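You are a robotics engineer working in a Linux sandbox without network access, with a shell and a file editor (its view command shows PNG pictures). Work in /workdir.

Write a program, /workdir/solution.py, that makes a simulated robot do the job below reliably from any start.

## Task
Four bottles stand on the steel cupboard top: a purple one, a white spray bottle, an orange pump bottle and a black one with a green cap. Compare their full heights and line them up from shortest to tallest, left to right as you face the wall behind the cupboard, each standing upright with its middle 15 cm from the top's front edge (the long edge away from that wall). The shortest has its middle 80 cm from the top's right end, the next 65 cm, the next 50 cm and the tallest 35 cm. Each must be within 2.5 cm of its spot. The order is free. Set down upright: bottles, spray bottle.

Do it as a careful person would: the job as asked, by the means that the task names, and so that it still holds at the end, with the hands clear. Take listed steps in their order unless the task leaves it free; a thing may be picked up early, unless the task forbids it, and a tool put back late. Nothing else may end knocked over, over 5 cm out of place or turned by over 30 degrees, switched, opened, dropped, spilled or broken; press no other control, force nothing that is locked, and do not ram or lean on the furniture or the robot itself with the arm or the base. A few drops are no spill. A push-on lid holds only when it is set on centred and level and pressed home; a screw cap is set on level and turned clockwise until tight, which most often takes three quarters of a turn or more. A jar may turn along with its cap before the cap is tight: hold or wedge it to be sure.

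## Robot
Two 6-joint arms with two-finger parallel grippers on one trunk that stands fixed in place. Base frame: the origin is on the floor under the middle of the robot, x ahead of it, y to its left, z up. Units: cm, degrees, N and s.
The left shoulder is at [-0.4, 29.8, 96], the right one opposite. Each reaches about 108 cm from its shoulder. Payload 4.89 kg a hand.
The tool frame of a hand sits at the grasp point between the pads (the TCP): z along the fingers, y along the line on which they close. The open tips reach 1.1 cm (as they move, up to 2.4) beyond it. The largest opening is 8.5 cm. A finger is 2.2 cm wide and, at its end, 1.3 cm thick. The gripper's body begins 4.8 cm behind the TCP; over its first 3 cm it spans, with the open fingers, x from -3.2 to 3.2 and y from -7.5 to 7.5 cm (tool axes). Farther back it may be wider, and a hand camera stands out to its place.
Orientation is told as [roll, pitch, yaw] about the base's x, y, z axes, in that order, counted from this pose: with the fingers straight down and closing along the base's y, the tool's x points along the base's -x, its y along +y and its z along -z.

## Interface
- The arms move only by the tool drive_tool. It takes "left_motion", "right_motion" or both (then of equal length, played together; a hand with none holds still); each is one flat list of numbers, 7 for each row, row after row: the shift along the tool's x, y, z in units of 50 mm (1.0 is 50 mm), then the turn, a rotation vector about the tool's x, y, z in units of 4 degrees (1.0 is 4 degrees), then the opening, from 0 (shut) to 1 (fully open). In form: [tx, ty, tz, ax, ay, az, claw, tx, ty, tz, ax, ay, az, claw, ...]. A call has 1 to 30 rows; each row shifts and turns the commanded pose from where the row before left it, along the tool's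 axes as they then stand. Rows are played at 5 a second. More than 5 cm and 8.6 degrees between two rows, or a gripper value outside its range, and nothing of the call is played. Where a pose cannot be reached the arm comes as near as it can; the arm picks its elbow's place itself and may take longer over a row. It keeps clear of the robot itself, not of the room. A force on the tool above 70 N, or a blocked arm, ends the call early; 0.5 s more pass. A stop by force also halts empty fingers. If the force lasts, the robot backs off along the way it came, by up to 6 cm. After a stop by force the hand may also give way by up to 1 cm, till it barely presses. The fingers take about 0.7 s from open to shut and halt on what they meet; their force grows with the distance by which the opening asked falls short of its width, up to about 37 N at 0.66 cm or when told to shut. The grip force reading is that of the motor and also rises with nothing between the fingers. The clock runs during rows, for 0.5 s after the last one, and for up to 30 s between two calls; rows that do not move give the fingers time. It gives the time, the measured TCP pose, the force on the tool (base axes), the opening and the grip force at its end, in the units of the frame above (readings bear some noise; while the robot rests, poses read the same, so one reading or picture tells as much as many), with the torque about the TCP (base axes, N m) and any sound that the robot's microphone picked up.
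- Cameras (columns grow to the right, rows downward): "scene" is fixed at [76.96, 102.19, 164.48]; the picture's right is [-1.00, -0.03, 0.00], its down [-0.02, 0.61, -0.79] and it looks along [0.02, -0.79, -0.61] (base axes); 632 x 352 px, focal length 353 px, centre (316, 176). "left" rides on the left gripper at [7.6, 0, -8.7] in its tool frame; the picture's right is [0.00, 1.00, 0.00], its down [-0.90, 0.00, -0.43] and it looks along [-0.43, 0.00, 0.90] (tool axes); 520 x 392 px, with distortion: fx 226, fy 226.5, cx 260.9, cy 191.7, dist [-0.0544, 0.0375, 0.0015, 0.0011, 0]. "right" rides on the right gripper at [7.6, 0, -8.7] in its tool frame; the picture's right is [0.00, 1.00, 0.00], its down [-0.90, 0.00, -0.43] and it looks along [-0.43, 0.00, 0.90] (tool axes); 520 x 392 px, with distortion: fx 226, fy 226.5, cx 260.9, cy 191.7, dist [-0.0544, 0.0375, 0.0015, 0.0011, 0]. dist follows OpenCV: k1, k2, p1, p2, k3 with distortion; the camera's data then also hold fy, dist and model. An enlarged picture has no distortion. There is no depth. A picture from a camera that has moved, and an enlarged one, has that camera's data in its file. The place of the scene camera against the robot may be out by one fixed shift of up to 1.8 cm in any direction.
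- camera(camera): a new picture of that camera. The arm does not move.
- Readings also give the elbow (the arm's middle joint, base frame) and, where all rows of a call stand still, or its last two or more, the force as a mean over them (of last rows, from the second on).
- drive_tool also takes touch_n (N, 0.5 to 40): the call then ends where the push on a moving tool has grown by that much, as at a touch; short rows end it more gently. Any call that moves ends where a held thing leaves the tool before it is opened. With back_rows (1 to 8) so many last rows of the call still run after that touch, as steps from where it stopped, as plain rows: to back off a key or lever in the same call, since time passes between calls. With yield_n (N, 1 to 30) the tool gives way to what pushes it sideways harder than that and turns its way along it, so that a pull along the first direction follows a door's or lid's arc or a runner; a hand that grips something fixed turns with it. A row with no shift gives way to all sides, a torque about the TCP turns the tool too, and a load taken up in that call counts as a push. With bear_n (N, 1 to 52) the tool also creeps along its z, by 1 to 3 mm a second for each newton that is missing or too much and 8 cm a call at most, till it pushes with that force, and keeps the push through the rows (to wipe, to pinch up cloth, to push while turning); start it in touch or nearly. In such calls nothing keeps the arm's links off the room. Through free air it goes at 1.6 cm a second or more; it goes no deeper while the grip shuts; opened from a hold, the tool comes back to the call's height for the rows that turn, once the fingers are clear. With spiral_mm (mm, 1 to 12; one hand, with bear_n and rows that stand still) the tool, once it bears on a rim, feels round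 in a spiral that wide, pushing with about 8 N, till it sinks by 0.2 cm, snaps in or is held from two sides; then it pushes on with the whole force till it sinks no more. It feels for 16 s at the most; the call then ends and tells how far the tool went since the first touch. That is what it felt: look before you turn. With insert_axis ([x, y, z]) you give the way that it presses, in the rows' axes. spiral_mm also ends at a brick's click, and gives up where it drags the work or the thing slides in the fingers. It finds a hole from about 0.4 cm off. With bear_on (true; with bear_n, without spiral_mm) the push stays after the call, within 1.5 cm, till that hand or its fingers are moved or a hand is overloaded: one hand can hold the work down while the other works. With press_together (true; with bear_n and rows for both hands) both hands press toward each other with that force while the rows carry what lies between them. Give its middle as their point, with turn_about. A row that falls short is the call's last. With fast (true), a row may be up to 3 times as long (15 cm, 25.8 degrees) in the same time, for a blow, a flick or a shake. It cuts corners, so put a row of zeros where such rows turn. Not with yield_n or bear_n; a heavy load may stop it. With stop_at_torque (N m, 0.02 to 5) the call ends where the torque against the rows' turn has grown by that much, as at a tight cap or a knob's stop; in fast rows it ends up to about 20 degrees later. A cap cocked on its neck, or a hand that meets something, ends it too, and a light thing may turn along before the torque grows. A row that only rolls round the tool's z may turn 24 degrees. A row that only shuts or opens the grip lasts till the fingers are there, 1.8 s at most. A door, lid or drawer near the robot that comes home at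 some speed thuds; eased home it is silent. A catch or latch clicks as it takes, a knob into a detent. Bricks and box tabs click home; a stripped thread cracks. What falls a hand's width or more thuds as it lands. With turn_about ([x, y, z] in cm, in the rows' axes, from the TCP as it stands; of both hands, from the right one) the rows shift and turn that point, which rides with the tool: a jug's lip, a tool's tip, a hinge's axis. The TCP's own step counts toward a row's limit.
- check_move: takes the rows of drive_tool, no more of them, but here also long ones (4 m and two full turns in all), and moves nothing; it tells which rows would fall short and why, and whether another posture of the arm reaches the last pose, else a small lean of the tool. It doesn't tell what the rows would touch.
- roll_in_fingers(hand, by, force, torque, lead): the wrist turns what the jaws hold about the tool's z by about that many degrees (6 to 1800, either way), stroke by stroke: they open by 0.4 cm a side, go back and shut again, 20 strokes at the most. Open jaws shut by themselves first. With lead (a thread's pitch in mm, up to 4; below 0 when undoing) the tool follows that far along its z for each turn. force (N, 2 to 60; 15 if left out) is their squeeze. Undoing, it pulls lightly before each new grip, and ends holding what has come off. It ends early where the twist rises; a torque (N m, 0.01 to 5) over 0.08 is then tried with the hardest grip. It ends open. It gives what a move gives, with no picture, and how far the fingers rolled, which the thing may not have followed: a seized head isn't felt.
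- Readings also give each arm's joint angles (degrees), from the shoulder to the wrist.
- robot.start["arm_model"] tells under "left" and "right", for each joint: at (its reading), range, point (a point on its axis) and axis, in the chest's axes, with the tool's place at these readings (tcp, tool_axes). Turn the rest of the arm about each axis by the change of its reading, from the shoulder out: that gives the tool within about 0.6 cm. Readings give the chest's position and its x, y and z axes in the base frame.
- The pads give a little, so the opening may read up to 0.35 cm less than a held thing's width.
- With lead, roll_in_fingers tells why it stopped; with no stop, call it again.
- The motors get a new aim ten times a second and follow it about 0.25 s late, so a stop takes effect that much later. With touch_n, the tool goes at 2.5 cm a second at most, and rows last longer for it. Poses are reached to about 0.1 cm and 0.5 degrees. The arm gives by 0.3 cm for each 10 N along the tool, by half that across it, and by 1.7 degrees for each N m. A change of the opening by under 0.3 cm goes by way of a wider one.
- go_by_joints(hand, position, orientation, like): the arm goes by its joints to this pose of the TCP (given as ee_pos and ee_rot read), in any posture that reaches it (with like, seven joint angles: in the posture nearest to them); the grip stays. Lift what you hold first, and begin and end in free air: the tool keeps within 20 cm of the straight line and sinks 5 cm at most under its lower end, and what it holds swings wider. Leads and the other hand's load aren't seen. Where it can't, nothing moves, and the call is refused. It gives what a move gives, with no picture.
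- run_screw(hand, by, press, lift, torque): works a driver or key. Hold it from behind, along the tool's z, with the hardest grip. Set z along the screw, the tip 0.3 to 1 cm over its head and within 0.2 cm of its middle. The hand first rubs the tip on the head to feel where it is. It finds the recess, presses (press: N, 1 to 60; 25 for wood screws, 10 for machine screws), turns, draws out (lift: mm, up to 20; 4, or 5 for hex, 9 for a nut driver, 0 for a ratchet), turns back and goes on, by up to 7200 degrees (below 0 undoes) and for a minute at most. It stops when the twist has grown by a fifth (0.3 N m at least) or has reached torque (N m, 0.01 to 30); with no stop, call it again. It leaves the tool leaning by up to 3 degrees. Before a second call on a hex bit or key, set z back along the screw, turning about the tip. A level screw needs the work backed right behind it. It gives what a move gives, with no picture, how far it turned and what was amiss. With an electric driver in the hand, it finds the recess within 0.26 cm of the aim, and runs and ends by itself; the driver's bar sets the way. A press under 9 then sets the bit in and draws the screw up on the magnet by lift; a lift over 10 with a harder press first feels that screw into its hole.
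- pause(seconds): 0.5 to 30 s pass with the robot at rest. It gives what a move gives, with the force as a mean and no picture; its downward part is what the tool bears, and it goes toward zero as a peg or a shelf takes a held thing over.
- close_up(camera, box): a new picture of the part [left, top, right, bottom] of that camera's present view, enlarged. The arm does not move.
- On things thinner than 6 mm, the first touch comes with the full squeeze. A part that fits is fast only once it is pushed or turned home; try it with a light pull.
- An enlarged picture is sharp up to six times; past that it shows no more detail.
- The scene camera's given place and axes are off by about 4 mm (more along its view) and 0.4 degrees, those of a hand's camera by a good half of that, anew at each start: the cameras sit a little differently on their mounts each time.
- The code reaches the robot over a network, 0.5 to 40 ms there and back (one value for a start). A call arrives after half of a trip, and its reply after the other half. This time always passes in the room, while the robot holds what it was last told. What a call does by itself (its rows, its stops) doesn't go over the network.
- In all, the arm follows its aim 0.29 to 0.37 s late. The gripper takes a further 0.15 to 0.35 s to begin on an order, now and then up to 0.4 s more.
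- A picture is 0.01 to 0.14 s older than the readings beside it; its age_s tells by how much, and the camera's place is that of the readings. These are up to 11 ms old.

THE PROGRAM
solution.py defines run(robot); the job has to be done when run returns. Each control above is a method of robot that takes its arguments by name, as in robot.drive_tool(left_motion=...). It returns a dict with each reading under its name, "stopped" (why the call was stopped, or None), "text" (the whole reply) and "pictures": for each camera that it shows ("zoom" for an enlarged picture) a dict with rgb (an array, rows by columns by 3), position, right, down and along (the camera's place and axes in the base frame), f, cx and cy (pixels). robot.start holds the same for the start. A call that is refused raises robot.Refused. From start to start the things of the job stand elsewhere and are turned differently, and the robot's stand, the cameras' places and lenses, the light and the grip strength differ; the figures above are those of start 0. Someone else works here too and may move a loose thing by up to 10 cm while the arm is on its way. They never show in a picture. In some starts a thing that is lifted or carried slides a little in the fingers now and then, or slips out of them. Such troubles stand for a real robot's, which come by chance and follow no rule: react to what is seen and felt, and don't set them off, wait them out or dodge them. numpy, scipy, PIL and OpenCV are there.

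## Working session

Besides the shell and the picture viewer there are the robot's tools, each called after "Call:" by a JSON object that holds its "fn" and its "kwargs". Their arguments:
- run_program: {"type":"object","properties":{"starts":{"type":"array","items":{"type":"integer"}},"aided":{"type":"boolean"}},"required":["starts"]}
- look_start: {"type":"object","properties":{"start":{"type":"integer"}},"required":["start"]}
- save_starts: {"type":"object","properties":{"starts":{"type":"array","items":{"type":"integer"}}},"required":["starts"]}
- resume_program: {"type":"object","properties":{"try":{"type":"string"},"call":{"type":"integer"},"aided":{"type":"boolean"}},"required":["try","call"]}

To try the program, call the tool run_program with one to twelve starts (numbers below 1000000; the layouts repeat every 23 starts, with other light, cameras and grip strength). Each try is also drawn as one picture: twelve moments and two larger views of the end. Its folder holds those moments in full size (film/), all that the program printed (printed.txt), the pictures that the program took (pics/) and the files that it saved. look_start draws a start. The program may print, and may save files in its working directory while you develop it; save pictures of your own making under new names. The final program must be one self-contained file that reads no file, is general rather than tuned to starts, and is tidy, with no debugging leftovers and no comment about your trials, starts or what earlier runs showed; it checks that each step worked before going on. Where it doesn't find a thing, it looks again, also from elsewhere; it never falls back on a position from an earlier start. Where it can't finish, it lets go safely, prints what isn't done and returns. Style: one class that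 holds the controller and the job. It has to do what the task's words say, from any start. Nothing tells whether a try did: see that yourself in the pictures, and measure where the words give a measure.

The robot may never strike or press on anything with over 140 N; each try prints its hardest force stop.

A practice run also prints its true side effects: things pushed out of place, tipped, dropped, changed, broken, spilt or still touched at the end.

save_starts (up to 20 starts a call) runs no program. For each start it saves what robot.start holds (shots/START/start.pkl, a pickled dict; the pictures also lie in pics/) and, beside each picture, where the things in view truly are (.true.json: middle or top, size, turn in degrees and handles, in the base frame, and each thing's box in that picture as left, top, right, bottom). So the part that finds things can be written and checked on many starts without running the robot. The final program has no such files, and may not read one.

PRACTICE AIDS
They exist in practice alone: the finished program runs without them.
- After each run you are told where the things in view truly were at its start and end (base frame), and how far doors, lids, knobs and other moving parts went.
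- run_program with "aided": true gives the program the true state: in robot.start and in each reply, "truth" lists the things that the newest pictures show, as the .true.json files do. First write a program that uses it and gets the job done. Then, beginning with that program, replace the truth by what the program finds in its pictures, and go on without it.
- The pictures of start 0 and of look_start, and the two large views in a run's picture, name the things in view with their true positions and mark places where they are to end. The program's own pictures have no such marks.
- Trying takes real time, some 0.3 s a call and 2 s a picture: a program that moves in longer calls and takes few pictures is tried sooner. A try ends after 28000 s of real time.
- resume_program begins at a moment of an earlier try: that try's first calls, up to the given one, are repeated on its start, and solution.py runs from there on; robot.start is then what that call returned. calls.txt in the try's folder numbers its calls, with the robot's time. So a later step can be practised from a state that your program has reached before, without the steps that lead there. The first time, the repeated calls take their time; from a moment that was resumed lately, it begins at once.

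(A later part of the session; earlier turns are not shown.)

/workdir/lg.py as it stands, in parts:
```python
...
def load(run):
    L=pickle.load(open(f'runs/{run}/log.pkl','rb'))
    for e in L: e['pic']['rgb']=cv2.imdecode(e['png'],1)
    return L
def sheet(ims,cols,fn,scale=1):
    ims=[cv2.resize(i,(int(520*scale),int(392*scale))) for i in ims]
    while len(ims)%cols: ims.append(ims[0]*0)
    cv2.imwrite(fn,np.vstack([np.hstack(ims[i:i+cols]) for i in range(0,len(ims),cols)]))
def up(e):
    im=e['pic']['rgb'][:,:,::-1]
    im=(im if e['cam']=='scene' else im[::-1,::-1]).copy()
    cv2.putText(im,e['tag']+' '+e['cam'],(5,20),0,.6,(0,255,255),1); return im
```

```bash
cd /workdir && cat src/dev_job2.py lg.py devlib.py; ls runs
```

```text
    # dev job on truth
    def look(self, cam, tag):
        rep=self.robot.camera(camera=cam); pic=dict(rep['pictures'][cam])
        self.update_truth(rep)
        ok,buf=cv2.imencode('.png',pic.pop('rgb'))
        self.log.append(dict(tag=tag,cam=cam,pic=pic,png=buf,truth=dict(self.T),seen=[t['name'] for t in rep['truth']],pose={h:self.pose[h].copy() for h in SIDE},gap={h:self.state[h+'_finger_gap'] for h in SIDE}))
    def update_truth(self,rep):
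        for t in rep.get('truth',[]):
            old=self.T.get(t['name'])
            if old and t['name'] in NAMES and NAMES[t['name']]!=self.held and np.linalg.norm(np.subtract(old['centre'],t['centre']))>0.6:
                print('   !!! MOVED',t['name'],old['centre'],old['yaw'],'->',t['centre'],t['yaw'],t['tilt'],'at',self.state['time'],'hands',self.state['left_ee_pos'],self.state['right_ee_pos'])
            self.T[t['name']]=t
    def tr(self,name): return self.T[[k for k,v in NAMES.items() if v==name][0]]
    def true_place(self,name):
        t=self.tr(name); return (t['centre'][0],t['centre'][1],0. if name=='black' else t['yaw']-90.)
    def st(self,hand,name,tag):
        t=self.tr(name); s=self.state
        print(f"   {tag:8s} t={s['time']} tcp",s[hand+'_ee_pos'],'err',np.round(np.array(s[hand+'_ee_pos'])-self.pose[hand][:3],2),'F',s[hand+'_wrist_force'],'T',s[hand+'_torque'],'gap',s[hand+'_finger_gap'],s[hand+'_grasp_force'],'| rel',np.round(np.array(t['centre'][:2])-s[hand+'_ee_pos'][:2],1),'foot',t['foot_top_z'][0],'hang',round(s[hand+'_ee_pos'][2]-t['foot_top_z'][0],1),'tilt',t['tilt'],'yaw',t['yaw'],(s['stopped'] or '')[:75])
    def survey(self):
        for h in SIDE: self.move(h,self.survey_pose(h))
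        self.call('pause',seconds=0.5)
        for c in ('left','right'): self.look(c,'survey')
        if any(k not in self.T for k in NAMES): self.look('scene','survey')
        self.places={n:self.true_place(n) for n in BOTTLES}
    def fetch(self,m):
        name,hand,tilt,yaw=m['name'],m['hand'],m['tilt'],m['yaw']; th=THINGS[name]
        other='left' if hand=='right' else 'right'
        print('MOVE',name,hand,tilt,yaw,m['run_up'],np.round(m['target'],1))
        self.move(other,self.rest_pose(other))
        place=self.places[name]; others={k:v for k,v in self.places.items() if k!=name}
        way=self.way_in(hand,name,place,tilt,yaw,m['run_up'])
        def back(d):
            p=way[3].copy(); p[:3]-=d*self.tool_axes(p)[:,2]; return p
        for k,(p,step) in enumerate(((way[1],3.5),(way[2],3.),(back(min(12,m['run_up'])),2.5),(back(5.5),2.),(way[3],1.2))):
            self.move(hand,p,step); self.look(hand,f'in{k}:{name}')
            if k in (1,4): self.look(other,'rest')
            self.st(hand,name,f'in{k}')
            if any(np.hypot(*np.subtract(self.true_place(n),self.places[n])[:2])>0.6 for n in BOTTLES):
                for q in way[:min(max(k,1),3)][::-1]: self.move(hand,q)
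                return
        self.grip(hand,name,tilt)
        path=self.straighten(hand,m['carry'],others,(name,place[2]-yaw))
        ref=th['grips'][tilt]
        legs=list(self.sample(path,14.)); tries=0
        while legs and tries<8:
            q=legs[0].copy(); q[2]+=LIFT; q[5]=0
            if self.pose[hand][2]<q[2]-1:
                ok=self.move(hand,self.shifted(hand,up=q[2]-self.pose[hand][2]),0.8); tag='lift'
                if len(legs)>1 and tries==0: legs.pop(0)
            else:
                ok=self.move(hand,q,1.0,touch_n=2.0); tag='carry'
                if ok: legs.pop(0)
            self.look(hand,'carry:'+name); self.st(hand,name,tag)
            if len(legs)%3==1: self.look(other,'restcarry:'+name)
            t=self.tr(name); hang=self.state[hand+'_ee_pos'][2]-t['foot_top_z'][0]
            if hang<ref+1 and self.state[hand+'_finger_gap']>2 and t['tilt']<6: continue
            tries+=1
            print('   !!! SLID',name,round(hang-ref,1),'tilt',t['tilt'],self.state['stopped'])
            self.call('pause',seconds=1.); self.look(hand,'slid:'+name); self.look(other,'slid:'+name); self.st(hand,name,'slid')
            if self.state[hand+'_finger_gap']>2 and self.tr(name)['foot_top_z'][0]>90.2: self.move(hand,self.shifted(hand,up=-LIFT),0.4,touch_n=2.0); self.look(hand,'landed:'+name); self.st(hand,name,'landed')
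            self.set_gap(hand,3.9 if th['dip'] else th['gap']);  self.call('pause',seconds=.8); self.look(hand,'regrip:'+name); self.st(hand,name,'opened')
            if self.tr(name)['tilt']>30: print('   !!! FELL'); self.held=None; self.set_gap(hand,OPEN); self.move(hand,self.shifted(hand,up=20)); self.move(hand,self.survey_pose(hand)); return 'fell'
            if th['dip']:
                self.move(hand,self.shifted(hand,up=90+ref-self.pose[hand][2]),0.4); self.call('pause',seconds=.8); self.look(hand,'low:'+name); self.look(other,'low:'+name); self.st(hand,name,'lowered')
            g=self.grip_pose(name,self.true_place(name),tilt,self.pose[hand][4],self.pose[hand][5])
            h=g.copy(); h[2]=self.pose[hand][2]; self.move(hand,h,0.6)
            self.move(hand,g,0.5); self.set_gap(hand,0.); self.look(hand,'shut:'+name); self.st(hand,name,'reshut')
        self.move(hand,self.shifted(hand,up=-LIFT-1),0.4,touch_n=2.0); self.look(hand,'down:'+name); self.st(hand,name,'down')
        if th['dip']:
            self.set_gap(hand,3.8); self.move(hand,self.shifted(hand,up=-0.5,gap=4.2),0.3); self.move(hand,self.shifted(hand,up=0.5-th['dip'],gap=th['gap']),0.3)
        else: self.set_gap(hand,th['gap'])
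        self.look(hand,'open:'+name); self.held=None
        out=self.way_in(hand,name,m['target'],tilt,path[-1][4],m['run_out'])
        self.move(hand,out[2],2.); self.look(hand,'out:'+name); self.st(hand,name,'out'); self.move(hand,out[1]); self.move(hand,out[0])
    def grip(self,hand,name,tilt):
        th=THINGS[name]; self.held=name
        if th['dip']:
            self.move(hand,self.shifted(hand,up=th['dip']-0.6,gap=4.3),0.3); self.st(hand,name,'rise1')
            p=self.shifted(hand,gap=3.7); p[2]=self.top+th['grips'][tilt]; self.move(hand,p,0.3); self.st(hand,name,'rise2')
        self.set_gap(hand,0.); self.look(hand,'shut:'+name); self.st(hand,name,'shut')
    def run(self):
        self.T={}; self.log=[]; self.held=None; self.update_truth(self.robot.start)
        try:
            for h in SIDE:
                s=SIDE[h]
                self.move(h,self.shifted(h,up=135-self.pose[h][2]))
                for k,p in enumerate(([66,40*s,135,94,0,OPEN],[52,30*s,138,80,0,OPEN])):
                    self.move(h,np.array(p,float)); self.call('pause',seconds=.5); self.look(h,f'edge{k}')
                self.move(h,self.survey_pose(h))
            top=self.T['steel cupboard top']['top']; self.corner=np.array([top[0]-30.2,top[1]-60]); self.inward=np.array([1.,0]); self.leftward=np.array([0,1.]); self.length=120.
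            self.goals={n:self.spot(a) for n,a in zip(['pump','black','purple','spray'],SPOTS_FROM_RIGHT)}
            for i in range(9):
                self.survey()
                pending=[n for n in BOTTLES if np.hypot(*np.subtract(self.places[n],self.goals[n])[:2])>1.5]
                if not pending: print('DONE'); break
                moves=self.plan(pending)
                if not moves: print('NO PLAN'); break
                if self.fetch(moves[0])=='fell': self.survey(); break
        finally:
            print('SUMMARY',[(n,np.round(np.subtract(self.true_place(n),self.goals[n]),1).tolist(),self.tr(n)['tilt']) for n in BOTTLES]); print((' '*99+chr(10))*40)
            import pickle; pickle.dump(self.log,open('log.pkl','wb'))
NAMES={'hand wash bottle':'pump','black disinfectant bottle':'black','bathroom cleaner bottle':'purple','spray bottle':'spray'}
def run(robot): BottleRow(robot).run()
import pickle,cv2,numpy as np
def load(run):
    L=pickle.load(open(f'runs/{run}/log.pkl','rb'))
    for e in L: e['pic']['rgb']=cv2.imdecode(e['png'],1)
    return L
def sheet(ims,cols,fn,scale=1):
    ims=[cv2.resize(i,(int(520*scale),int(392*scale))) for i in ims]
    while len(ims)%cols: ims.append(ims[0]*0)
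    cv2.imwrite(fn,np.vstack([np.hstack(ims[i:i+cols]) for i in range(0,len(ims),cols)]))
def up(e):
    im=e['pic']['rgb'][:,:,::-1]
    im=(im if e['cam']=='scene' else im[::-1,::-1]).copy()
    cv2.putText(im,e['tag']+' '+e['cam'],(5,20),0,.6,(0,255,255),1); return im
import numpy as np, pickle, time
from scipy.spatial.transform import Rotation as Rot
R0=np.diag([-1.,1,-1])
def rpy(r): return Rot.from_euler('xyz',r,degrees=True).as_matrix()@R0
def ori(tilt,yaw): return rpy([0,-(90-tilt),yaw])
class Dev:
    def __init__(s,robot):
        s.r=robot; s.st=robot.start; s.claw={'left':1.,'right':1.}; s.n=0
    def pose(s,h): return np.array(s.st[h+'_ee_pos']), rpy(s.st[h+'_ee_rot'])
    def move(s,h,p,R=None,step=3.5,ang=7,claw=None,**kw):
        p0,Ra=s.pose(h); p=np.array(p,float)
        if R is None: R=Ra
        if claw is not None: s.claw[h]=claw
        rv=Rot.from_matrix(Ra.T@R).as_rotvec()
        n=max(1,int(np.ceil(max(np.linalg.norm(p-p0)/step,np.degrees(np.linalg.norm(rv))/ang))))
        rows=[]
        for i in range(n):
            Ri=Ra@Rot.from_rotvec(rv*i/n).as_matrix()
            rows.append([*(Ri.T@(p-p0)/n/5),*(np.degrees(rv)/n/4),s.claw[h]])
        for i in range(0,n,30):
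            t=time.time()
            s.st=s.r.drive_tool(**{h+'_motion':[float(v) for r in rows[i:i+30] for v in r]},**kw)
            if s.st['stopped']: print('STOP',s.st['stopped']); break
        print(h,'->',p.round(2),'got',s.st[h+'_ee_pos'],s.st[h+'_ee_rot'],s.st[h+'_joint angles'],'F',s.st[h+'_wrist_force'],'gap',s.st[h+'_finger_gap'],'pics',list(s.st.get('pictures',{})),'t',s.st['time'],round(time.time()-t,2))
        return s.st
    def save(s,name,pic,**extra):
        pickle.dump(dict(pic=dict(pic),**extra),open(name+'.pkl','wb'))
def project(pic,P):
    d=np.atleast_2d(P)-pic['position']
    z=d@pic['along']; x=d@pic['right']/z; y=d@pic['down']/z
    if 'dist' in pic:
        k1,k2,p1,p2,k3=pic['dist']; r2=x*x+y*y; g=1+k1*r2+k2*r2*r2+k3*r2**3
        x,y=x*g+2*p1*x*y+p2*(r2+2*x*x), y*g+p1*(r2+2*y*y)+2*p2*x*y
    return np.stack([pic['cx']+pic['f']*x,pic['cy']+pic.get('fy',pic['f'])*y],-1)
003_start20
004_start20
005_start1
005_start20
006_start20
007_start20
008_start0
008_start10
008_start16
008_start17
008_start2
008_start20
008_start4
008_start9
009_start10
009_start16
009_start5
009_start8
010_start10
010_start16
010_start2
010_start20
010_start5
010_start8
011_start11
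011_start12
011_start13
011_start14
011_start15
011_start16
011_start2
011_start3
011_start5
011_start6
011_start7
011_start8
```

```bash
cd /workdir && cat > /tmp/a.py <<'E'
import sys; sys.path.insert(0,'/workdir')
from lg import *
L=load('011_start5')
for i,e in enumerate(L): print(i,e['tag'],e['cam'],np.round(e['pose'][e['cam']],1) if e['cam']!='scene' else '',e['seen'])
print(L[0]['pic'].keys()); print({k:v for k,v in L[0]['pic'].items() if k!='rgb'})
print(L[5]['truth'])
sheet([up(e) for e in L[:20]],4,'v/s5a.png',0.9)
E
python /tmp/a.py | cut -c1-260 | head -120
```

```text
0 edge0 left [ 66.   40.  135.   94.    0.    8.5] ['hand wash bottle', 'steel cupboard top', 'black disinfectant bottle', 'bathroom cleaner bottle', 'spray bottle', 'hand wash bottle pump', 'bottle cap']
1 edge1 left [ 52.   30.  138.   80.    0.    8.5] ['hand wash bottle', 'steel cupboard top', 'black disinfectant bottle', 'bathroom cleaner bottle', 'spray bottle', 'hand wash bottle pump', 'spray bottle trigger', 'bottle cap']
2 edge0 right [ 66.  -40.  135.   94.    0.    8.5] ['hand wash bottle', 'steel cupboard top', 'black disinfectant bottle', 'bathroom cleaner bottle', 'spray bottle', 'spray bottle trigger', 'hand wash bottle pump', 'bottle cap', 'bottle cap']
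3 edge1 right [ 52.  -30.  138.   80.    0.    8.5] ['hand wash bottle', 'steel cupboard top', 'black disinfectant bottle', 'bathroom cleaner bottle', 'spray bottle', 'hand wash bottle pump', 'bottle cap', 'spray bottle trigger']
4 survey left [ 46.   22.  130.   48.    0.    8.5] ['hand wash bottle', 'steel cupboard top', 'black disinfectant bottle', 'bathroom cleaner bottle', 'spray bottle', 'hand wash bottle pump', 'bottle cap', 'spray bottle trigger']
5 survey right [ 46.  -22.  130.   48.    0.    8.5] ['hand wash bottle', 'steel cupboard top', 'black disinfectant bottle', 'bathroom cleaner bottle', 'spray bottle', 'hand wash bottle pump', 'bottle cap', 'spray bottle trigger']
6 in0:purple left [ 61.5  29.  130.   32.    0.    7.5] ['hand wash bottle', 'steel cupboard top', 'black disinfectant bottle', 'bathroom cleaner bottle', 'spray bottle', 'bottle cap', 'hand wash bottle pump']
7 in1:purple left [ 61.5  29.  123.1  32.    0.    7.5] ['hand wash bottle', 'steel cupboard top', 'black disinfectant bottle', 'bathroom cleaner bottle', 'spray bottle', 'bottle cap', 'hand wash bottle pump']
8 rest right [ 50.  -52.  134.   48.   28.    8.5] ['hand wash bottle', 'steel cupboard top', 'black disinfectant bottle', 'bathroom cleaner bottle', 'spray bottle', 'bottle cap', 'hand wash bottle pump']
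9 in2:purple left [ 70.   29.  117.8  32.    0.    7.5] ['hand wash bottle', 'steel cupboard top', 'black disinfectant bottle', 'bathroom cleaner bottle', 'spray bottle', 'bottle cap', 'hand wash bottle pump']
10 in3:purple left [ 75.5  29.  114.4  32.    0.    7.5] ['hand wash bottle', 'steel cupboard top', 'black disinfectant bottle', 'bathroom cleaner bottle', 'spray bottle', 'bottle cap', 'sponge', 'hand wash bottle pump']
11 in4:purple left [ 80.2  29.  111.5  32.    0.    7.5] ['hand wash bottle', 'steel cupboard top', 'black disinfectant bottle', 'bathroom cleaner bottle', 'spray bottle', 'bottle cap', 'sponge', 'hand wash bottle pump']
12 rest right [ 50.  -52.  134.   48.   28.    8.5] ['hand wash bottle', 'steel cupboard top', 'black disinfectant bottle', 'bathroom cleaner bottle', 'spray bottle', 'bottle cap', 'sponge', 'hand wash bottle pump']
13 shut:purple left [ 80.2  29.  111.5  32.    0.    0. ] ['hand wash bottle', 'steel cupboard top', 'black disinfectant bottle', 'bathroom cleaner bottle', 'spray bottle', 'bottle cap', 'sponge', 'hand wash bottle pump']
14 carry:purple left [ 80.2  29.  115.   32.    0.    0. ] ['hand wash bottle', 'steel cupboard top', 'black disinfectant bottle', 'bathroom cleaner bottle', 'spray bottle', 'bottle cap', 'sponge', 'hand wash bottle pump']
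15 carry:purple left [ 76.5  17.7 115.   32.    0.    0. ] ['hand wash bottle', 'steel cupboard top', 'black disinfectant bottle', 'bathroom cleaner bottle', 'spray bottle', 'bottle cap', 'spray bottle trigger', 'hand wash bottle pump', 'sponge']
16 carry:purple left [ 72.7   6.3 115.   32.    0.    0. ] ['hand wash bottle', 'steel cupboard top', 'black disinfectant bottle', 'bathroom cleaner bottle', 'spray bottle', 'bottle cap', 'spray bottle trigger', 'hand wash bottle pump', 'bottle cap']
17 restcarry:purple right [ 50.  -52.  134.   48.   28.    8.5] ['hand wash bottle', 'steel cupboard top', 'black disinfectant bottle', 'bathroom cleaner bottle', 'spray bottle', 'bottle cap', 'spray bottle trigger', 'hand wash bottle pump', 'bottle cap']
18 carry:purple left [ 69.  -5. 115.  32.   0.   0.] ['hand wash bottle', 'steel cupboard top', 'black disinfectant bottle', 'bathroom cleaner bottle', 'spray bottle', 'bottle cap', 'hand wash bottle pump', 'spray bottle trigger', 'bottle cap']
19 down:purple left [ 69.   -5.  111.4  32.    0.    0. ] ['hand wash bottle', 'steel cupboard top', 'black disinfectant bottle', 'bathroom cleaner bottle', 'spray bottle', 'bottle cap', 'hand wash bottle pump', 'spray bottle trigger', 'bottle cap']
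20 open:purple left [ 69.   -5.  111.4  32.    0.    7.5] ['hand wash bottle', 'steel cupboard top', 'black disinfectant bottle', 'bathroom cleaner bottle', 'spray bottle', 'bottle cap', 'hand wash bottle pump', 'spray bottle trigger', 'bottle cap']
21 out:purple left [ 50.3  -5.  123.1  32.    0.    7.5] ['hand wash bottle', 'steel cupboard top', 'black disinfectant bottle', 'bathroom cleaner bottle', 'spray bottle', 'bottle cap', 'hand wash bottle pump', 'spray bottle trigger']
22 survey left [ 46.   22.  130.   48.    0.    8.5] ['hand wash bottle', 'steel cupboard top', 'black disinfectant bottle', 'bathroom cleaner bottle', 'spray bottle', 'hand wash bottle pump', 'bottle cap', 'spray bottle trigger']
23 survey right [ 46.  -22.  130.   48.    0.    8.5] ['hand wash bottle', 'steel cupboard top', 'black disinfectant bottle', 'bathroom cleaner bottle', 'spray bottle', 'hand wash bottle pump', 'bottle cap', 'spray bottle trigger']
24 in0:pump left [ 49.5 -21.3 130.   38.    0.    8.5] ['hand wash bottle', 'steel cupboard top', 'black disinfectant bottle', 'bathroom cleaner bottle', 'spray bottle', 'hand wash bottle pump', 'bottle cap', 'spray bottle trigger']
25 in1:pump left [ 49.5 -21.3 108.5  38.    0.    8.5] ['hand wash bottle', 'steel cupboard top', 'black disinfectant bottle', 'bathroom cleaner bottle', 'spray bottle', 'hand wash bottle pump', 'bottle cap', 'spray bottle trigger']
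26 rest right [ 50.  -52.  134.   48.   28.    8.5] ['hand wash bottle', 'steel cupboard top', 'black disinfectant bottle', 'bathroom cleaner bottle', 'spray bottle', 'hand wash bottle pump', 'bottle cap', 'spray bottle trigger']
27 in2:pump left [ 57.3 -21.3 102.4  38.    0.    8.5] ['hand wash bottle', 'steel cupboard top', 'black disinfectant bottle', 'bathroom cleaner bottle', 'spray bottle', 'hand wash bottle pump', 'bottle cap', 'spray bottle trigger', 'bottle cap']
28 in3:pump left [ 62.5 -21.3  98.4  38.    0.    8.5] ['hand wash bottle', 'steel cupboard top', 'black disinfectant bottle', 'bathroom cleaner bottle', 'spray bottle', 'hand wash bottle pump', 'bottle cap', 'spray bottle trigger', 'bottle cap']
29 in4:pump left [ 66.8 -21.3  95.   38.    0.    8.5] ['hand wash bottle', 'steel cupboard top', 'black disinfectant bottle', 'bathroom cleaner bottle', 'spray bottle', 'hand wash bottle pump', 'bottle cap', 'spray bottle trigger', 'bottle cap', 'right steel 
30 rest right [ 50.  -52.  134.   48.   28.    8.5] ['hand wash bottle', 'steel cupboard top', 'black disinfectant bottle', 'bathroom cleaner bottle', 'spray bottle', 'hand wash bottle pump', 'bottle cap', 'spray bottle trigger', 'bottle cap', 'right steel cup
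31 shut:pump left [ 66.8 -21.3  95.   38.    0.    0. ] ['hand wash bottle', 'steel cupboard top', 'black disinfectant bottle', 'bathroom cleaner bottle', 'spray bottle', 'hand wash bottle pump', 'bottle cap', 'spray bottle trigger', 'bottle cap', 'right steel
32 carry:pump left [ 66.8 -21.3  98.5  38.    0.    0. ] ['hand wash bottle', 'steel cupboard top', 'black disinfectant bottle', 'bathroom cleaner bottle', 'spray bottle', 'hand wash bottle pump', 'spray bottle trigger', 'bottle cap', 'bottle cap']
33 restcarry:pump right [ 50.  -52.  134.   48.   28.    8.5] ['hand wash bottle', 'steel cupboard top', 'black disinfectant bottle', 'bathroom cleaner bottle', 'spray bottle', 'hand wash bottle pump', 'spray bottle trigger', 'bottle cap', 'bottle cap']
34 carry:pump left [ 60.8 -12.3  98.5  38.    0.    0. ] ['hand wash bottle', 'steel cupboard top', 'black disinfectant bottle', 'bathroom cleaner bottle', 'spray bottle', 'hand wash bottle pump', 'bottle cap', 'spray bottle trigger', 'bottle cap']
35 carry:pump left [60.8  1.2 98.5 38.   0.   0. ] ['hand wash bottle', 'steel cupboard top', 'black disinfectant bottle', 'bathroom cleaner bottle', 'spray bottle', 'hand wash bottle pump', 'bottle cap', 'spray bottle trigger']
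36 carry:pump left [60.8 14.7 98.5 38.   0.   0. ] ['hand wash bottle', 'steel cupboard top', 'black disinfectant bottle', 'bathroom cleaner bottle', 'spray bottle', 'hand wash bottle pump', 'bottle cap', 'spray bottle trigger']
37 restcarry:pump right [ 50.  -52.  134.   48.   28.    8.5] ['hand wash bottle', 'steel cupboard top', 'black disinfectant bottle', 'bathroom cleaner bottle', 'spray bottle', 'hand wash bottle pump', 'bottle cap', 'spray bottle trigger']
38 carry:pump left [69.  25.  98.5 38.   0.   0. ] ['hand wash bottle', 'steel cupboard top', 'black disinfectant bottle', 'bathroom cleaner bottle', 'spray bottle', 'hand wash bottle pump', 'bottle cap', 'sponge']
39 down:pump left [69.  25.  95.1 38.   0.   0. ] ['hand wash bottle', 'steel cupboard top', 'black disinfectant bottle', 'bathroom cleaner bottle', 'spray bottle', 'hand wash bottle pump', 'bottle cap', 'sponge', 'left steel cupboard sliding door']
40 open:pump left [69.  25.  95.1 38.   0.   8.5] ['hand wash bottle', 'steel cupboard top', 'black disinfectant bottle', 'bathroom cleaner bottle', 'spray bottle', 'hand wash bottle pump', 'bottle cap', 'sponge', 'left steel cupboard sliding door']
41 out:pump left [ 51.7  25.  108.5  38.    0.    8.5] ['hand wash bottle', 'steel cupboard top', 'black disinfectant bottle', 'bathroom cleaner bottle', 'spray bottle', 'hand wash bottle pump', 'bottle cap']
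42 survey left [ 46.   22.  130.   48.    0.    8.5] ['hand wash bottle', 'steel cupboard top', 'black disinfectant bottle', 'bathroom cleaner bottle', 'spray bottle', 'hand wash bottle pump', 'bottle cap', 'spray bottle trigger']
43 survey right [ 46.  -22.  130.   48.    0.    8.5] ['hand wash bottle', 'steel cupboard top', 'black disinfectant bottle', 'bathroom cleaner bottle', 'spray bottle', 'hand wash bottle pump', 'bottle cap', 'spray bottle trigger']
44 in0:spray right [ 60.9 -21.2 130.    3.   10.    6.4] ['hand wash bottle', 'steel cupboard top', 'black disinfectant bottle', 'bathroom cleaner bottle', 'spray bottle', 'bottle cap', 'spray bottle trigger', 'bottle cap', 'hand wash bottle pump']
45 in1:spray right [ 60.9 -21.2 108.8   3.   10.    6.4] ['hand wash bottle', 'steel cupboard top', 'black disinfectant bottle', 'bathroom cleaner bottle', 'spray bottle', 'bottle cap', 'spray bottle trigger', 'bottle cap', 'hand wash bottle pump']
46 rest left [ 50.   52.  134.   48.  -28.    8.5] ['hand wash bottle', 'steel cupboard top', 'black disinfectant bottle', 'bathroom cleaner bottle', 'spray bottle', 'bottle cap', 'spray bottle trigger', 'bottle cap', 'hand wash bottle pump']
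47 in2:spray right [ 70.7 -19.5 108.3   3.   10.    6.4] ['hand wash bottle', 'steel cupboard top', 'black disinfectant bottle', 'bathroom cleaner bottle', 'spray bottle', 'spray bottle trigger', 'bottle cap', 'bottle cap', 'hand wash bottle pump']
48 in3:spray right [ 77.1 -18.4 108.    3.   10.    6.4] ['hand wash bottle', 'steel cupboard top', 'black disinfectant bottle', 'bathroom cleaner bottle', 'spray bottle', 'spray bottle trigger', 'bottle cap', 'bottle cap', 'hand wash bottle pump']
49 in4:spray right [ 82.5 -17.4 107.7   3.   10.    6.4] ['hand wash bottle', 'steel cupboard top', 'black disinfectant bottle', 'bathroom cleaner bottle', 'spray bottle', 'spray bottle trigger', 'bottle cap', 'bottle cap', 'hand wash bottle pump']
50 rest left [ 50.   52.  134.   48.  -28.    8.5] ['hand wash bottle', 'steel cupboard top', 'black disinfectant bottle', 'bathroom cleaner bottle', 'spray bottle', 'spray bottle trigger', 'bottle cap', 'bottle cap', 'hand wash bottle pump']
51 shut:spray right [ 82.5 -17.4 108.8   3.   10.    0. ] ['hand wash bottle', 'steel cupboard top', 'black disinfectant bottle', 'bathroom cleaner bottle', 'spray bottle', 'spray bottle trigger', 'bottle cap', 'bottle cap', 'hand wash bottle pump']
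52 carry:spray right [ 82.5 -17.4 112.3   3.   10.    0. ] ['hand wash bottle', 'steel cupboard top', 'black disinfectant bottle', 'bathroom cleaner bottle', 'spray bottle', 'spray bottle trigger', 'bottle cap', 'bottle cap', 'hand wash bottle pump']
53 restcarry:spray left [ 50.   52.  134.   48.  -28.    8.5] ['hand wash bottle', 'steel cupboard top', 'black disinfectant bottle', 'bathroom cleaner bottle', 'spray bottle', 'spray bottle trigger', 'bottle cap', 'bottle cap', 'hand wash bottle pump']
54 slid:spray right [ 82.5 -17.4 112.3   3.   10.    0. ] ['hand wash bottle', 'steel cupboard top', 'black disinfectant bottle', 'bathroom cleaner bottle', 'spray bottle', 'spray bottle trigger', 'bottle cap', 'bottle cap', 'hand wash bottle pump']
55 slid:spray left [ 50.   52.  134.   48.  -28.    8.5] ['hand wash bottle', 'steel cupboard top', 'black disinfectant bottle', 'bathroom cleaner bottle', 'spray bottle', 'spray bottle trigger', 'bottle cap', 'bottle cap', 'hand wash bottle pump']
56 landed:spray right [ 82.5 -17.4 109.8   3.   10.    0. ] ['hand wash bottle', 'steel cupboard top', 'black disinfectant bottle', 'bathroom cleaner bottle', 'spray bottle', 'spray bottle trigger', 'bottle cap', 'bottle cap', 'hand wash bottle pump']
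57 regrip:spray right [ 82.5 -17.4 109.8   3.   10.    3.9] ['hand wash bottle', 'steel cupboard top', 'black disinfectant bottle', 'bathroom cleaner bottle', 'spray bottle', 'spray bottle trigger', 'bottle cap', 'bottle cap', 'hand wash bottle pump']
58 low:spray right [ 82.5 -17.4 108.8   3.   10.    3.9] ['hand wash bottle', 'steel cupboard top', 'black disinfectant bottle', 'bathroom cleaner bottle', 'spray bottle', 'spray bottle trigger', 'bottle cap', 'bottle cap', 'hand wash bottle pump']
59 low:spray left [ 50.   52.  134.   48.  -28.    8.5] ['hand wash bottle', 'steel cupboard top', 'black disinfectant bottle', 'bathroom cleaner bottle', 'spray bottle', 'spray bottle trigger', 'bottle cap', 'bottle cap', 'hand wash bottle pump']
60 shut:spray right [ 81.8 -17.9 108.8   3.   10.    0. ] ['hand wash bottle', 'steel cupboard top', 'black disinfectant bottle', 'bathroom cleaner bottle', 'spray bottle', 'spray bottle trigger', 'bottle cap', 'bottle cap', 'hand wash bottle pump']
61 carry:spray right [ 81.8 -17.9 112.3   3.   10.    0. ] ['hand wash bottle', 'steel cupboard top', 'black disinfectant bottle', 'bathroom cleaner bottle', 'spray bottle', 'spray bottle trigger', 'bottle cap', 'bottle cap', 'hand wash bottle pump']
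62 restcarry:spray left [ 50.   52.  134.   48.  -28.    8.5] ['hand wash bottle', 'steel cupboard top', 'black disinfectant bottle', 'bathroom cleaner bottle', 'spray bottle', 'spray bottle trigger', 'bottle cap', 'bottle cap', 'hand wash bottle pump']
63 carry:spray right [ 69.  -20.  112.3   3.   10.    0. ] ['hand wash bottle', 'steel cupboard top', 'black disinfectant bottle', 'bathroom cleaner bottle', 'spray bottle', 'spray bottle trigger', 'bottle cap', 'bottle cap', 'hand wash bottle pump']
64 down:spray right [ 69.  -20.  108.8   3.   10.    0. ] ['hand wash bottle', 'steel cupboard top', 'black disinfectant bottle', 'bathroom cleaner bottle', 'spray bottle', 'spray bottle trigger', 'bottle cap', 'bottle cap', 'hand wash bottle pump']
65 open:spray right [ 69.  -20.  107.7   3.   10.    6.4] ['hand wash bottle', 'steel cupboard top', 'black disinfectant bottle', 'bathroom cleaner bottle', 'spray bottle', 'spray bottle trigger', 'bottle cap', 'bottle cap', 'hand wash bottle pump']
66 out:spray right [ 54.2 -22.6 108.5   3.   10.    6.4] ['hand wash bottle', 'steel cupboard top', 'black disinfectant bottle', 'bathroom cleaner bottle', 'spray bottle', 'spray bottle trigger', 'bottle cap', 'bottle cap', 'hand wash bottle pump']
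67 survey left [ 46.   22.  130.   48.    0.    8.5] ['hand wash bottle', 'steel cupboard top', 'black disinfectant bottle', 'bathroom cleaner bottle', 'spray bottle', 'spray bottle trigger', 'hand wash bottle pump', 'bottle cap']
68 survey right [ 46.  -22.  130.   48.    0.    8.5] ['hand wash bottle', 'steel cupboard top', 'black disinfectant bottle', 'bathroom cleaner bottle', 'spray bottle', 'spray bottle trigger', 'hand wash bottle pump', 'bottle cap']
69 in0:black right [ 83.9 -31.7 130.   58.    0.    7.5] ['hand wash bottle', 'steel cupboard top', 'black disinfectant bottle', 'bathroom cleaner bottle', 'spray bottle', 'spray bottle trigger', 'bottle cap', 'bottle cap', 'hand wash bottle pump']
70 in1:black right [ 83.9 -31.7 127.5  58.    0.    7.5] ['hand wash bottle', 'steel cupboard top', 'black disinfectant bottle', 'bathroom cleaner bottle', 'spray bottle', 'bottle cap', 'spray bottle trigger', 'bottle cap', 'hand wash bottle pump']
71 rest left [ 50.   52.  134.   48.  -28.    8.5] ['hand wash bottle', 'steel cupboard top', 'black disinfectant bottle', 'bathroom cleaner bottle', 'spray bottle', 'bottle cap', 'spray bottle trigger', 'bottle cap', 'hand wash bottle pump']
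72 in2:black right [ 89.2 -31.7 119.1  58.    0.    7.5] ['hand wash bottle', 'steel cupboard top', 'black disinfectant bottle', 'bathroom cleaner bottle', 'spray bottle', 'bottle cap', 'spray bottle trigger', 'bottle cap', 'hand wash bottle pump']
73 in3:black right [ 92.7 -31.7 113.6  58.    0.    7.5] ['hand wash bottle', 'steel cupboard top', 'black disinfectant bottle', 'bathroom cleaner bottle', 'spray bottle', 'bottle cap', 'spray bottle trigger', 'bottle cap', 'hand wash bottle pump']
74 in4:black right [ 95.6 -31.7 108.9  58.    0.    7.5] ['hand wash bottle', 'steel cupboard top', 'black disinfectant bottle', 'bathroom cleaner bottle', 'spray bottle', 'bottle cap', 'spray bottle trigger', 'bottle cap', 'hand wash bottle pump']
75 rest left [ 50.   52.  134.   48.  -28.    8.5] ['hand wash bottle', 'steel cupboard top', 'black disinfectant bottle', 'bathroom cleaner bottle', 'spray bottle', 'bottle cap', 'spray bottle trigger', 'bottle cap', 'hand wash bottle pump']
76 shut:black right [ 95.6 -31.7 108.9  58.    0.    0. ] ['hand wash bottle', 'steel cupboard top', 'black disinfectant bottle', 'bathroom cleaner bottle', 'spray bottle', 'bottle cap', 'spray bottle trigger', 'bottle cap', 'hand wash bottle pump']
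77 carry:black right [ 95.6 -31.7 112.4  58.    0.    0. ] ['hand wash bottle', 'steel cupboard top', 'black disinfectant bottle', 'bathroom cleaner bottle', 'spray bottle', 'bottle cap', 'spray bottle trigger', 'bottle cap', 'hand wash bottle pump']
78 carry:black right [ 95.6 -33.2 112.4  58.   -5.    0. ] ['hand wash bottle', 'steel cupboard top', 'black disinfectant bottle', 'bathroom cleaner bottle', 'spray bottle', 'bottle cap', 'spray bottle trigger', 'bottle cap', 'hand wash bottle pump']
79 slid:black right [ 95.6 -33.2 112.4  58.   -5.    0. ] ['hand wash bottle', 'steel cupboard top', 'black disinfectant bottle', 'bathroom cleaner bottle', 'spray bottle', 'bottle cap', 'spray bottle trigger', 'bottle cap', 'hand wash bottle pump']
80 slid:black left [ 50.   52.  134.   48.  -28.    8.5] ['hand wash bottle', 'steel cupboard top', 'black disinfectant bottle', 'bathroom cleaner bottle', 'spray bottle', 'bottle cap', 'spray bottle trigger', 'bottle cap', 'hand wash bottle pump']
81 regrip:black right [ 95.6 -33.2 112.4  58.   -5.    7.5] ['hand wash bottle', 'steel cupboard top', 'black disinfectant bottle', 'bathroom cleaner bottle', 'spray bottle', 'bottle cap', 'spray bottle trigger', 'bottle cap', 'hand wash bottle pump']
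82 shut:black right [ 95.7 -33.5 108.9  58.   -5.    0. ] ['hand wash bottle', 'steel cupboard top', 'black disinfectant bottle', 'bathroom cleaner bottle', 'spray bottle', 'bottle cap', 'spray bottle trigger', 'bottle cap', 'hand wash bottle pump']
83 carry:black right [ 95.7 -33.5 112.4  58.   -5.    0. ] ['hand wash bottle', 'steel cupboard top', 'black disinfectant bottle', 'bathroom cleaner bottle', 'spray bottle', 'bottle cap', 'spray bottle trigger', 'bottle cap', 'hand wash bottle pump']
84 carry:black right [ 95.6 -34.7 112.4  58.  -10.    0. ] ['hand wash bottle', 'steel cupboard top', 'black disinfectant bottle', 'bathroom cleaner bottle', 'spray bottle', 'bottle cap', 'spray bottle trigger', 'bottle cap', 'hand wash bottle pump']
85 carry:black right [ 95.6 -34.7 112.4  58.  -40.    0. ] ['hand wash bottle', 'steel cupboard top', 'black disinfectant bottle', 'bathroom cleaner bottle', 'spray bottle', 'bottle cap', 'spray bottle trigger', 'bottle cap', 'hand wash bottle pump']
86 restcarry:black left [ 50.   52.  134.   48.  -28.    8.5] ['hand wash bottle', 'steel cupboard top', 'black disinfectant bottle', 'bathroom cleaner bottle', 'spray bottle', 'bottle cap', 'spray bottle trigger', 'bottle cap', 'hand wash bottle pump']
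87 carry:black right [ 95.6 -25.7 112.4  58.  -40.    0. ] ['hand wash bottle', 'steel cupboard top', 'black disinfectant bottle', 'bathroom cleaner bottle', 'spray bottle', 'bottle cap', 'spray bottle trigger', 'bottle cap', 'hand wash bottle pump']
88 carry:black right [ 91.6 -16.7 112.4  58.  -33.3   0. ] ['hand wash bottle', 'steel cupboard top', 'black disinfectant bottle', 'bathroom cleaner bottle', 'spray bottle', 'bottle cap', 'spray bottle trigger', 'bottle cap', 'hand wash bottle pump']
89 carry:black right [ 87.6  -7.7 112.4  58.  -26.7   0. ] ['hand wash bottle', 'steel cupboard top', 'black disinfectant bottle', 'bathroom cleaner bottle', 'spray bottle', 'bottle cap', 'bottle cap', 'spray bottle trigger', 'hand wash bottle pump']
90 restcarry:black left [ 50.   52.  134.   48.  -28.    8.5] ['hand wash bottle', 'steel cupboard top', 'black disinfectant bottle', 'bathroom cleaner bottle', 'spray bottle', 'bottle cap', 'bottle cap', 'spray bottle trigger', 'hand wash bottle pump']
91 carry:black right [ 83.6   1.3 112.4  58.  -20.    0. ] ['hand wash bottle', 'steel cupboard top', 'black disinfectant bottle', 'bathroom cleaner bottle', 'spray bottle', 'bottle cap', 'bottle cap', 'hand wash bottle pump', 'spray bottle trigger']
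92 carry:black right [ 77.6   5.8 112.4  58.  -10.    0. ] ['hand wash bottle', 'steel cupboard top', 'black disinfectant bottle', 'bathroom cleaner bottle', 'spray bottle', 'bottle cap', 'bottle cap', 'hand wash bottle pump', 'spray bottle trigger']
93 carry:black right [ 71.6  10.3 112.4  58.    0.    0. ] ['hand wash bottle', 'steel cupboard top', 'black disinfectant bottle', 'bathroom cleaner bottle', 'spray bottle', 'bottle cap', 'hand wash bottle pump', 'bottle cap', 'spray bottle trigger']
94 restcarry:black left [ 50.   52.  134.   48.  -28.    8.5] ['hand wash bottle', 'steel cupboard top', 'black disinfectant bottle', 'bathroom cleaner bottle', 'spray bottle', 'bottle cap', 'hand wash bottle pump', 'bottle cap', 'spray bottle trigger']
95 carry:black right [ 69.   10.  112.4  58.    0.    0. ] ['hand wash bottle', 'steel cupboard top', 'black disinfectant bottle', 'bathroom cleaner bottle', 'spray bottle', 'bottle cap', 'bottle cap', 'hand wash bottle pump', 'spray bottle trigger']
96 down:black right [ 69.  10. 109.  58.   0.   0.] ['hand wash bottle', 'steel cupboard top', 'black disinfectant bottle', 'bathroom cleaner bottle', 'spray bottle', 'bottle cap', 'hand wash bottle pump', 'bottle cap', 'spray bottle trigger']
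97 open:black right [ 69.   10.  109.   58.    0.    7.5] ['hand wash bottle', 'steel cupboard top', 'black disinfectant bottle', 'bathroom cleaner bottle', 'spray bottle', 'bottle cap', 'hand wash bottle pump', 'bottle cap', 'spray bottle trigger']
98 out:black right [ 57.3  10.  127.5  58.    0.    7.5] ['hand wash bottle', 'steel cupboard top', 'black disinfectant bottle', 'bathroom cleaner bottle', 'spray bottle', 'bottle cap', 'bottle cap', 'hand wash bottle pump', 'spray bottle trigger']
99 survey left [ 46.   22.  130.   48.    0.    8.5] ['hand wash bottle', 'steel cupboard top', 'black disinfectant bottle', 'bathroom cleaner bottle', 'spray bottle', 'spray bottle trigger', 'bottle cap', 'hand wash bottle pump', 'bottle cap']
100 survey right [ 46.  -22.  130.   48.    0.    8.5] ['hand wash bottle', 'steel cupboard top', 'black disinfectant bottle', 'bathroom cleaner bottle', 'spray bottle', 'spray bottle trigger', 'bottle cap', 'hand wash bottle pump', 'bottle cap']
dict_keys(['position', 'right', 'down', 'along', 'f', 'cx', 'cy', 'fy', 'dist', 'model', 'age_s', 'rgb'])
{'position': array([ 59.26,  39.99, 144.21]), 'right': array([ 0.0019,  1.    , -0.0019]), 'down': array([ 0.9301, -0.0011,  0.3674]), 'along': array([ 0.3674, -0.0024, -0.9301]), 'f': 226.0, 'cx': 260.9, 'cy': 191.7, 'fy': 226.5, 'dist': array([-0.0544,  0.03
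{'hand wash bottle': {'name': 'hand wash bottle', 'centre': [66.8, -21.3, 96.8], 'size': [7.8, 5.0, 13.7], 'yaw': 90.0, 'tilt': 0, 'foot_top_z': [90.0, 103.7]}, 'steel cupboard top': {'name': 'steel cupboard top', 'top': [84.2, 5.0, 90.0], 'size': [119.0, 57.6
```

View /workdir/v/s5a.png

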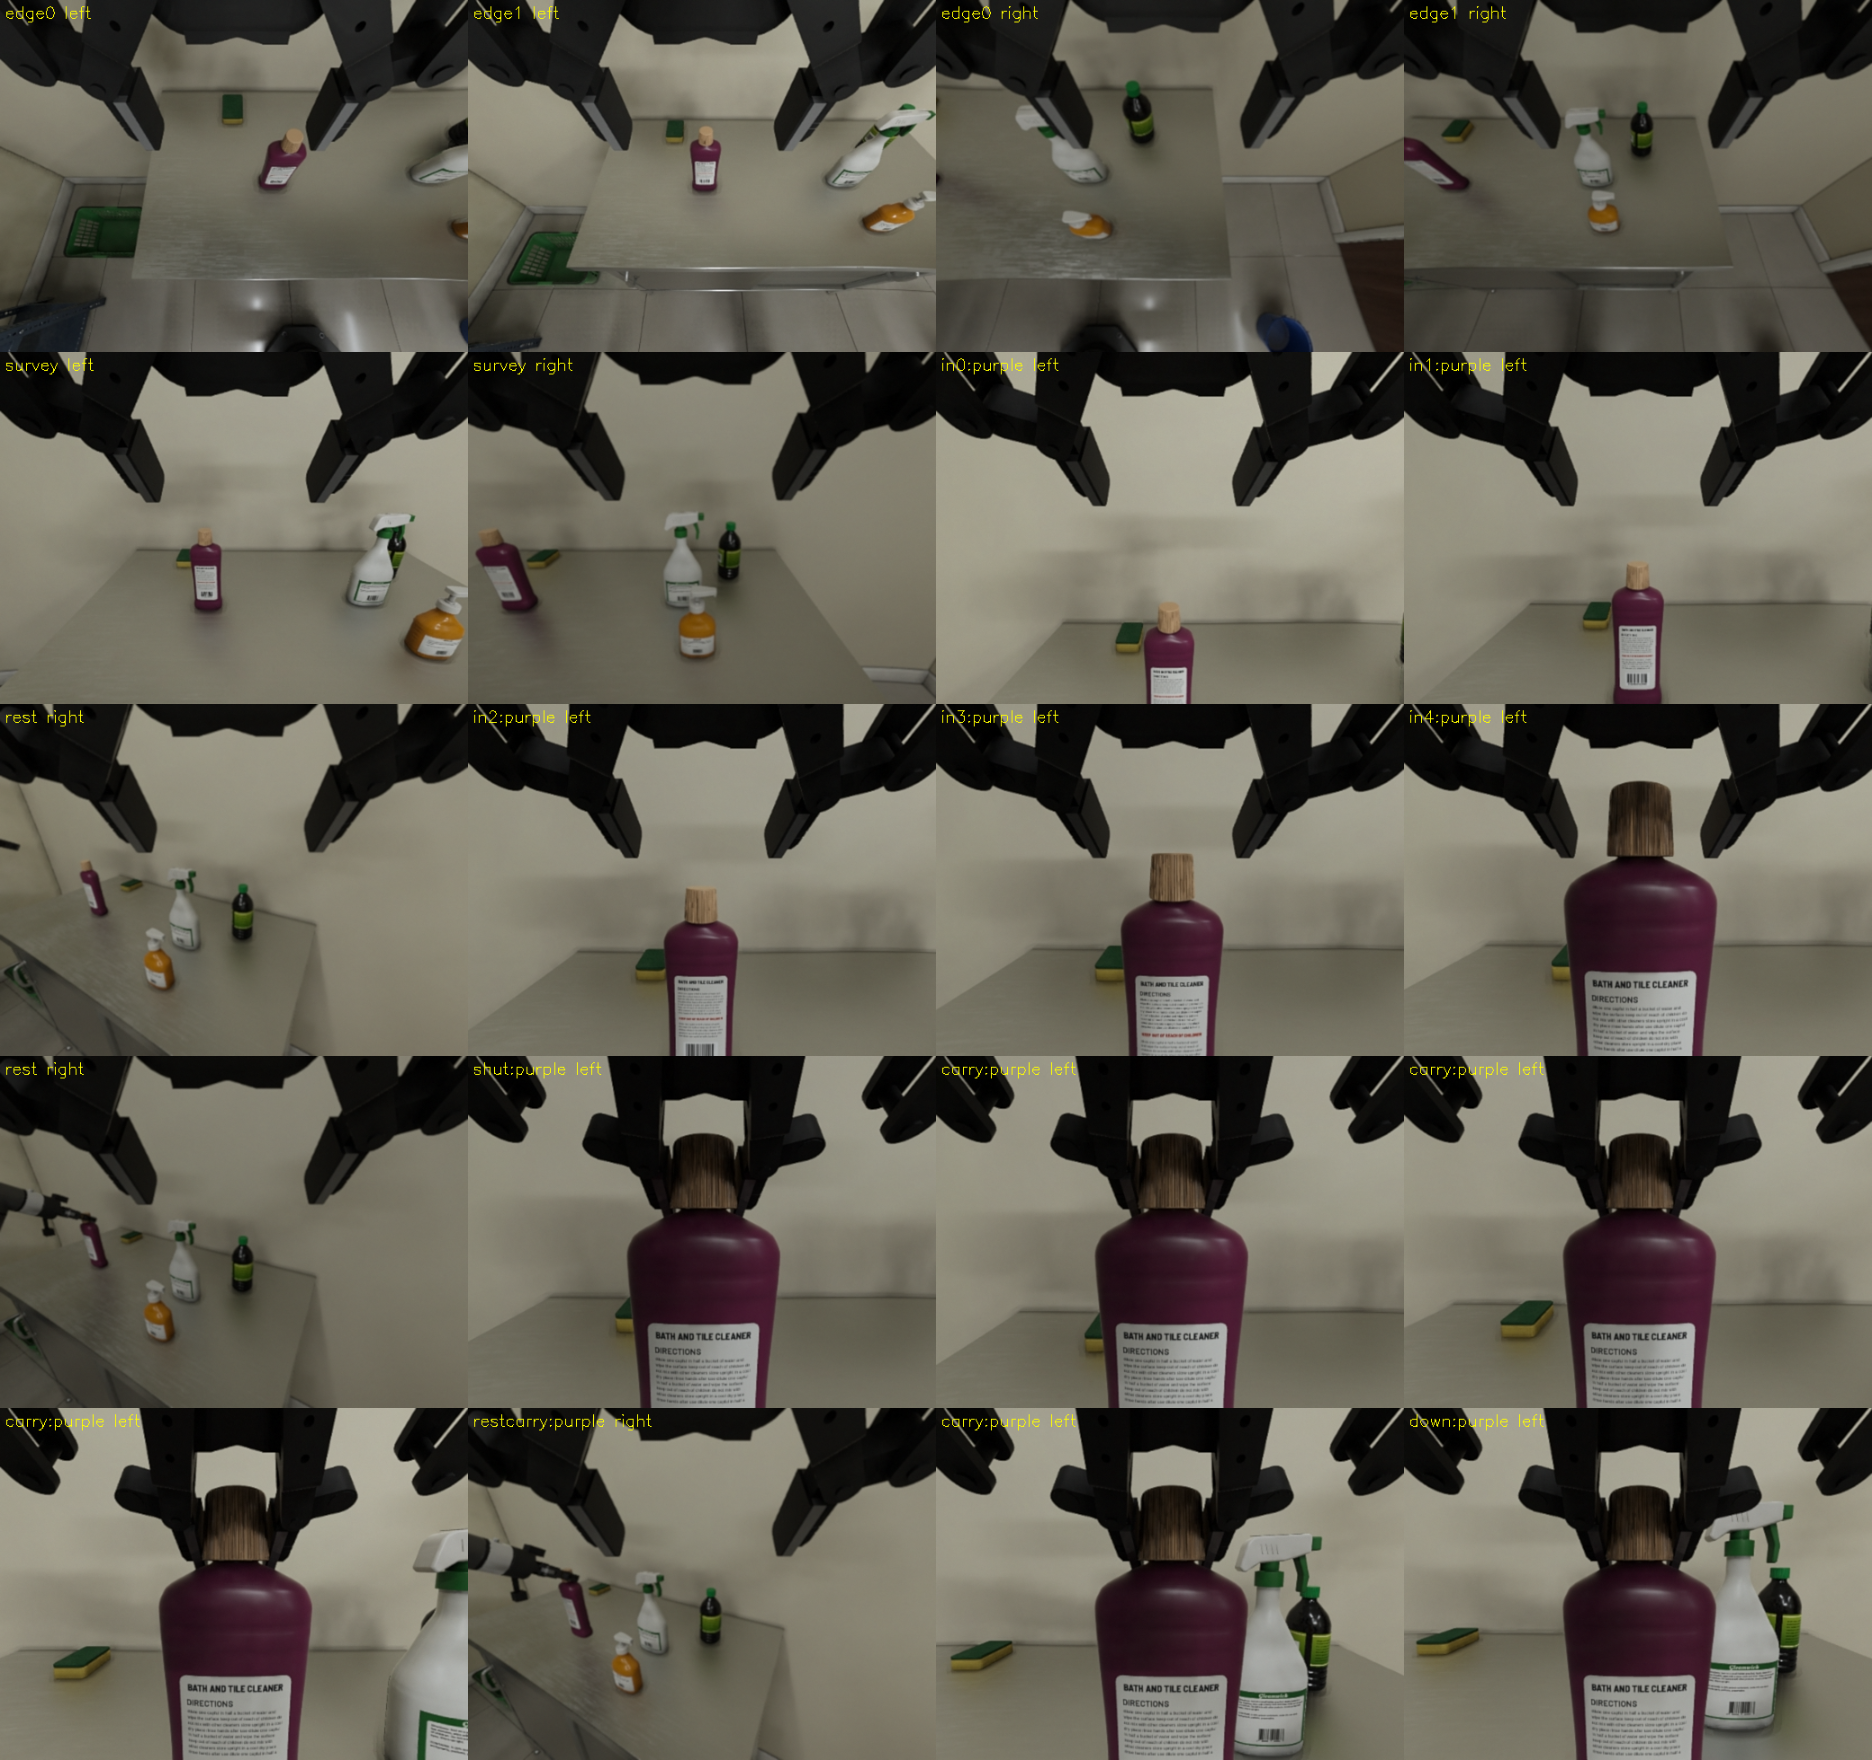

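```bash
cd /workdir && cat > /tmp/a.py <<'E'
import sys,glob,os; sys.path.insert(0,'/workdir')
from lg import *
runs=sorted(os.path.basename(p) for p in glob.glob('runs/011*')+glob.glob('runs/008*'))
ims=[]
for r in runs:
    L=load(r)
    for c in ('left','right'):
        e=[e for e in L if e['tag']=='survey' and e['cam']==c][0]
        im=e['pic']['rgb'][::-1,::-1,::-1][130:].copy(); cv2.putText(im,r[4:]+c[0],(5,20),0,.6,(0,255,255),1); ims.append(cv2.resize(im,(400,202)))
cv2.imwrite('v/surv.png',np.vstack([np.hstack(ims[i:i+5]) for i in range(0,40,5)]))
E
python /tmp/a.py
```

```text
(no output)
```

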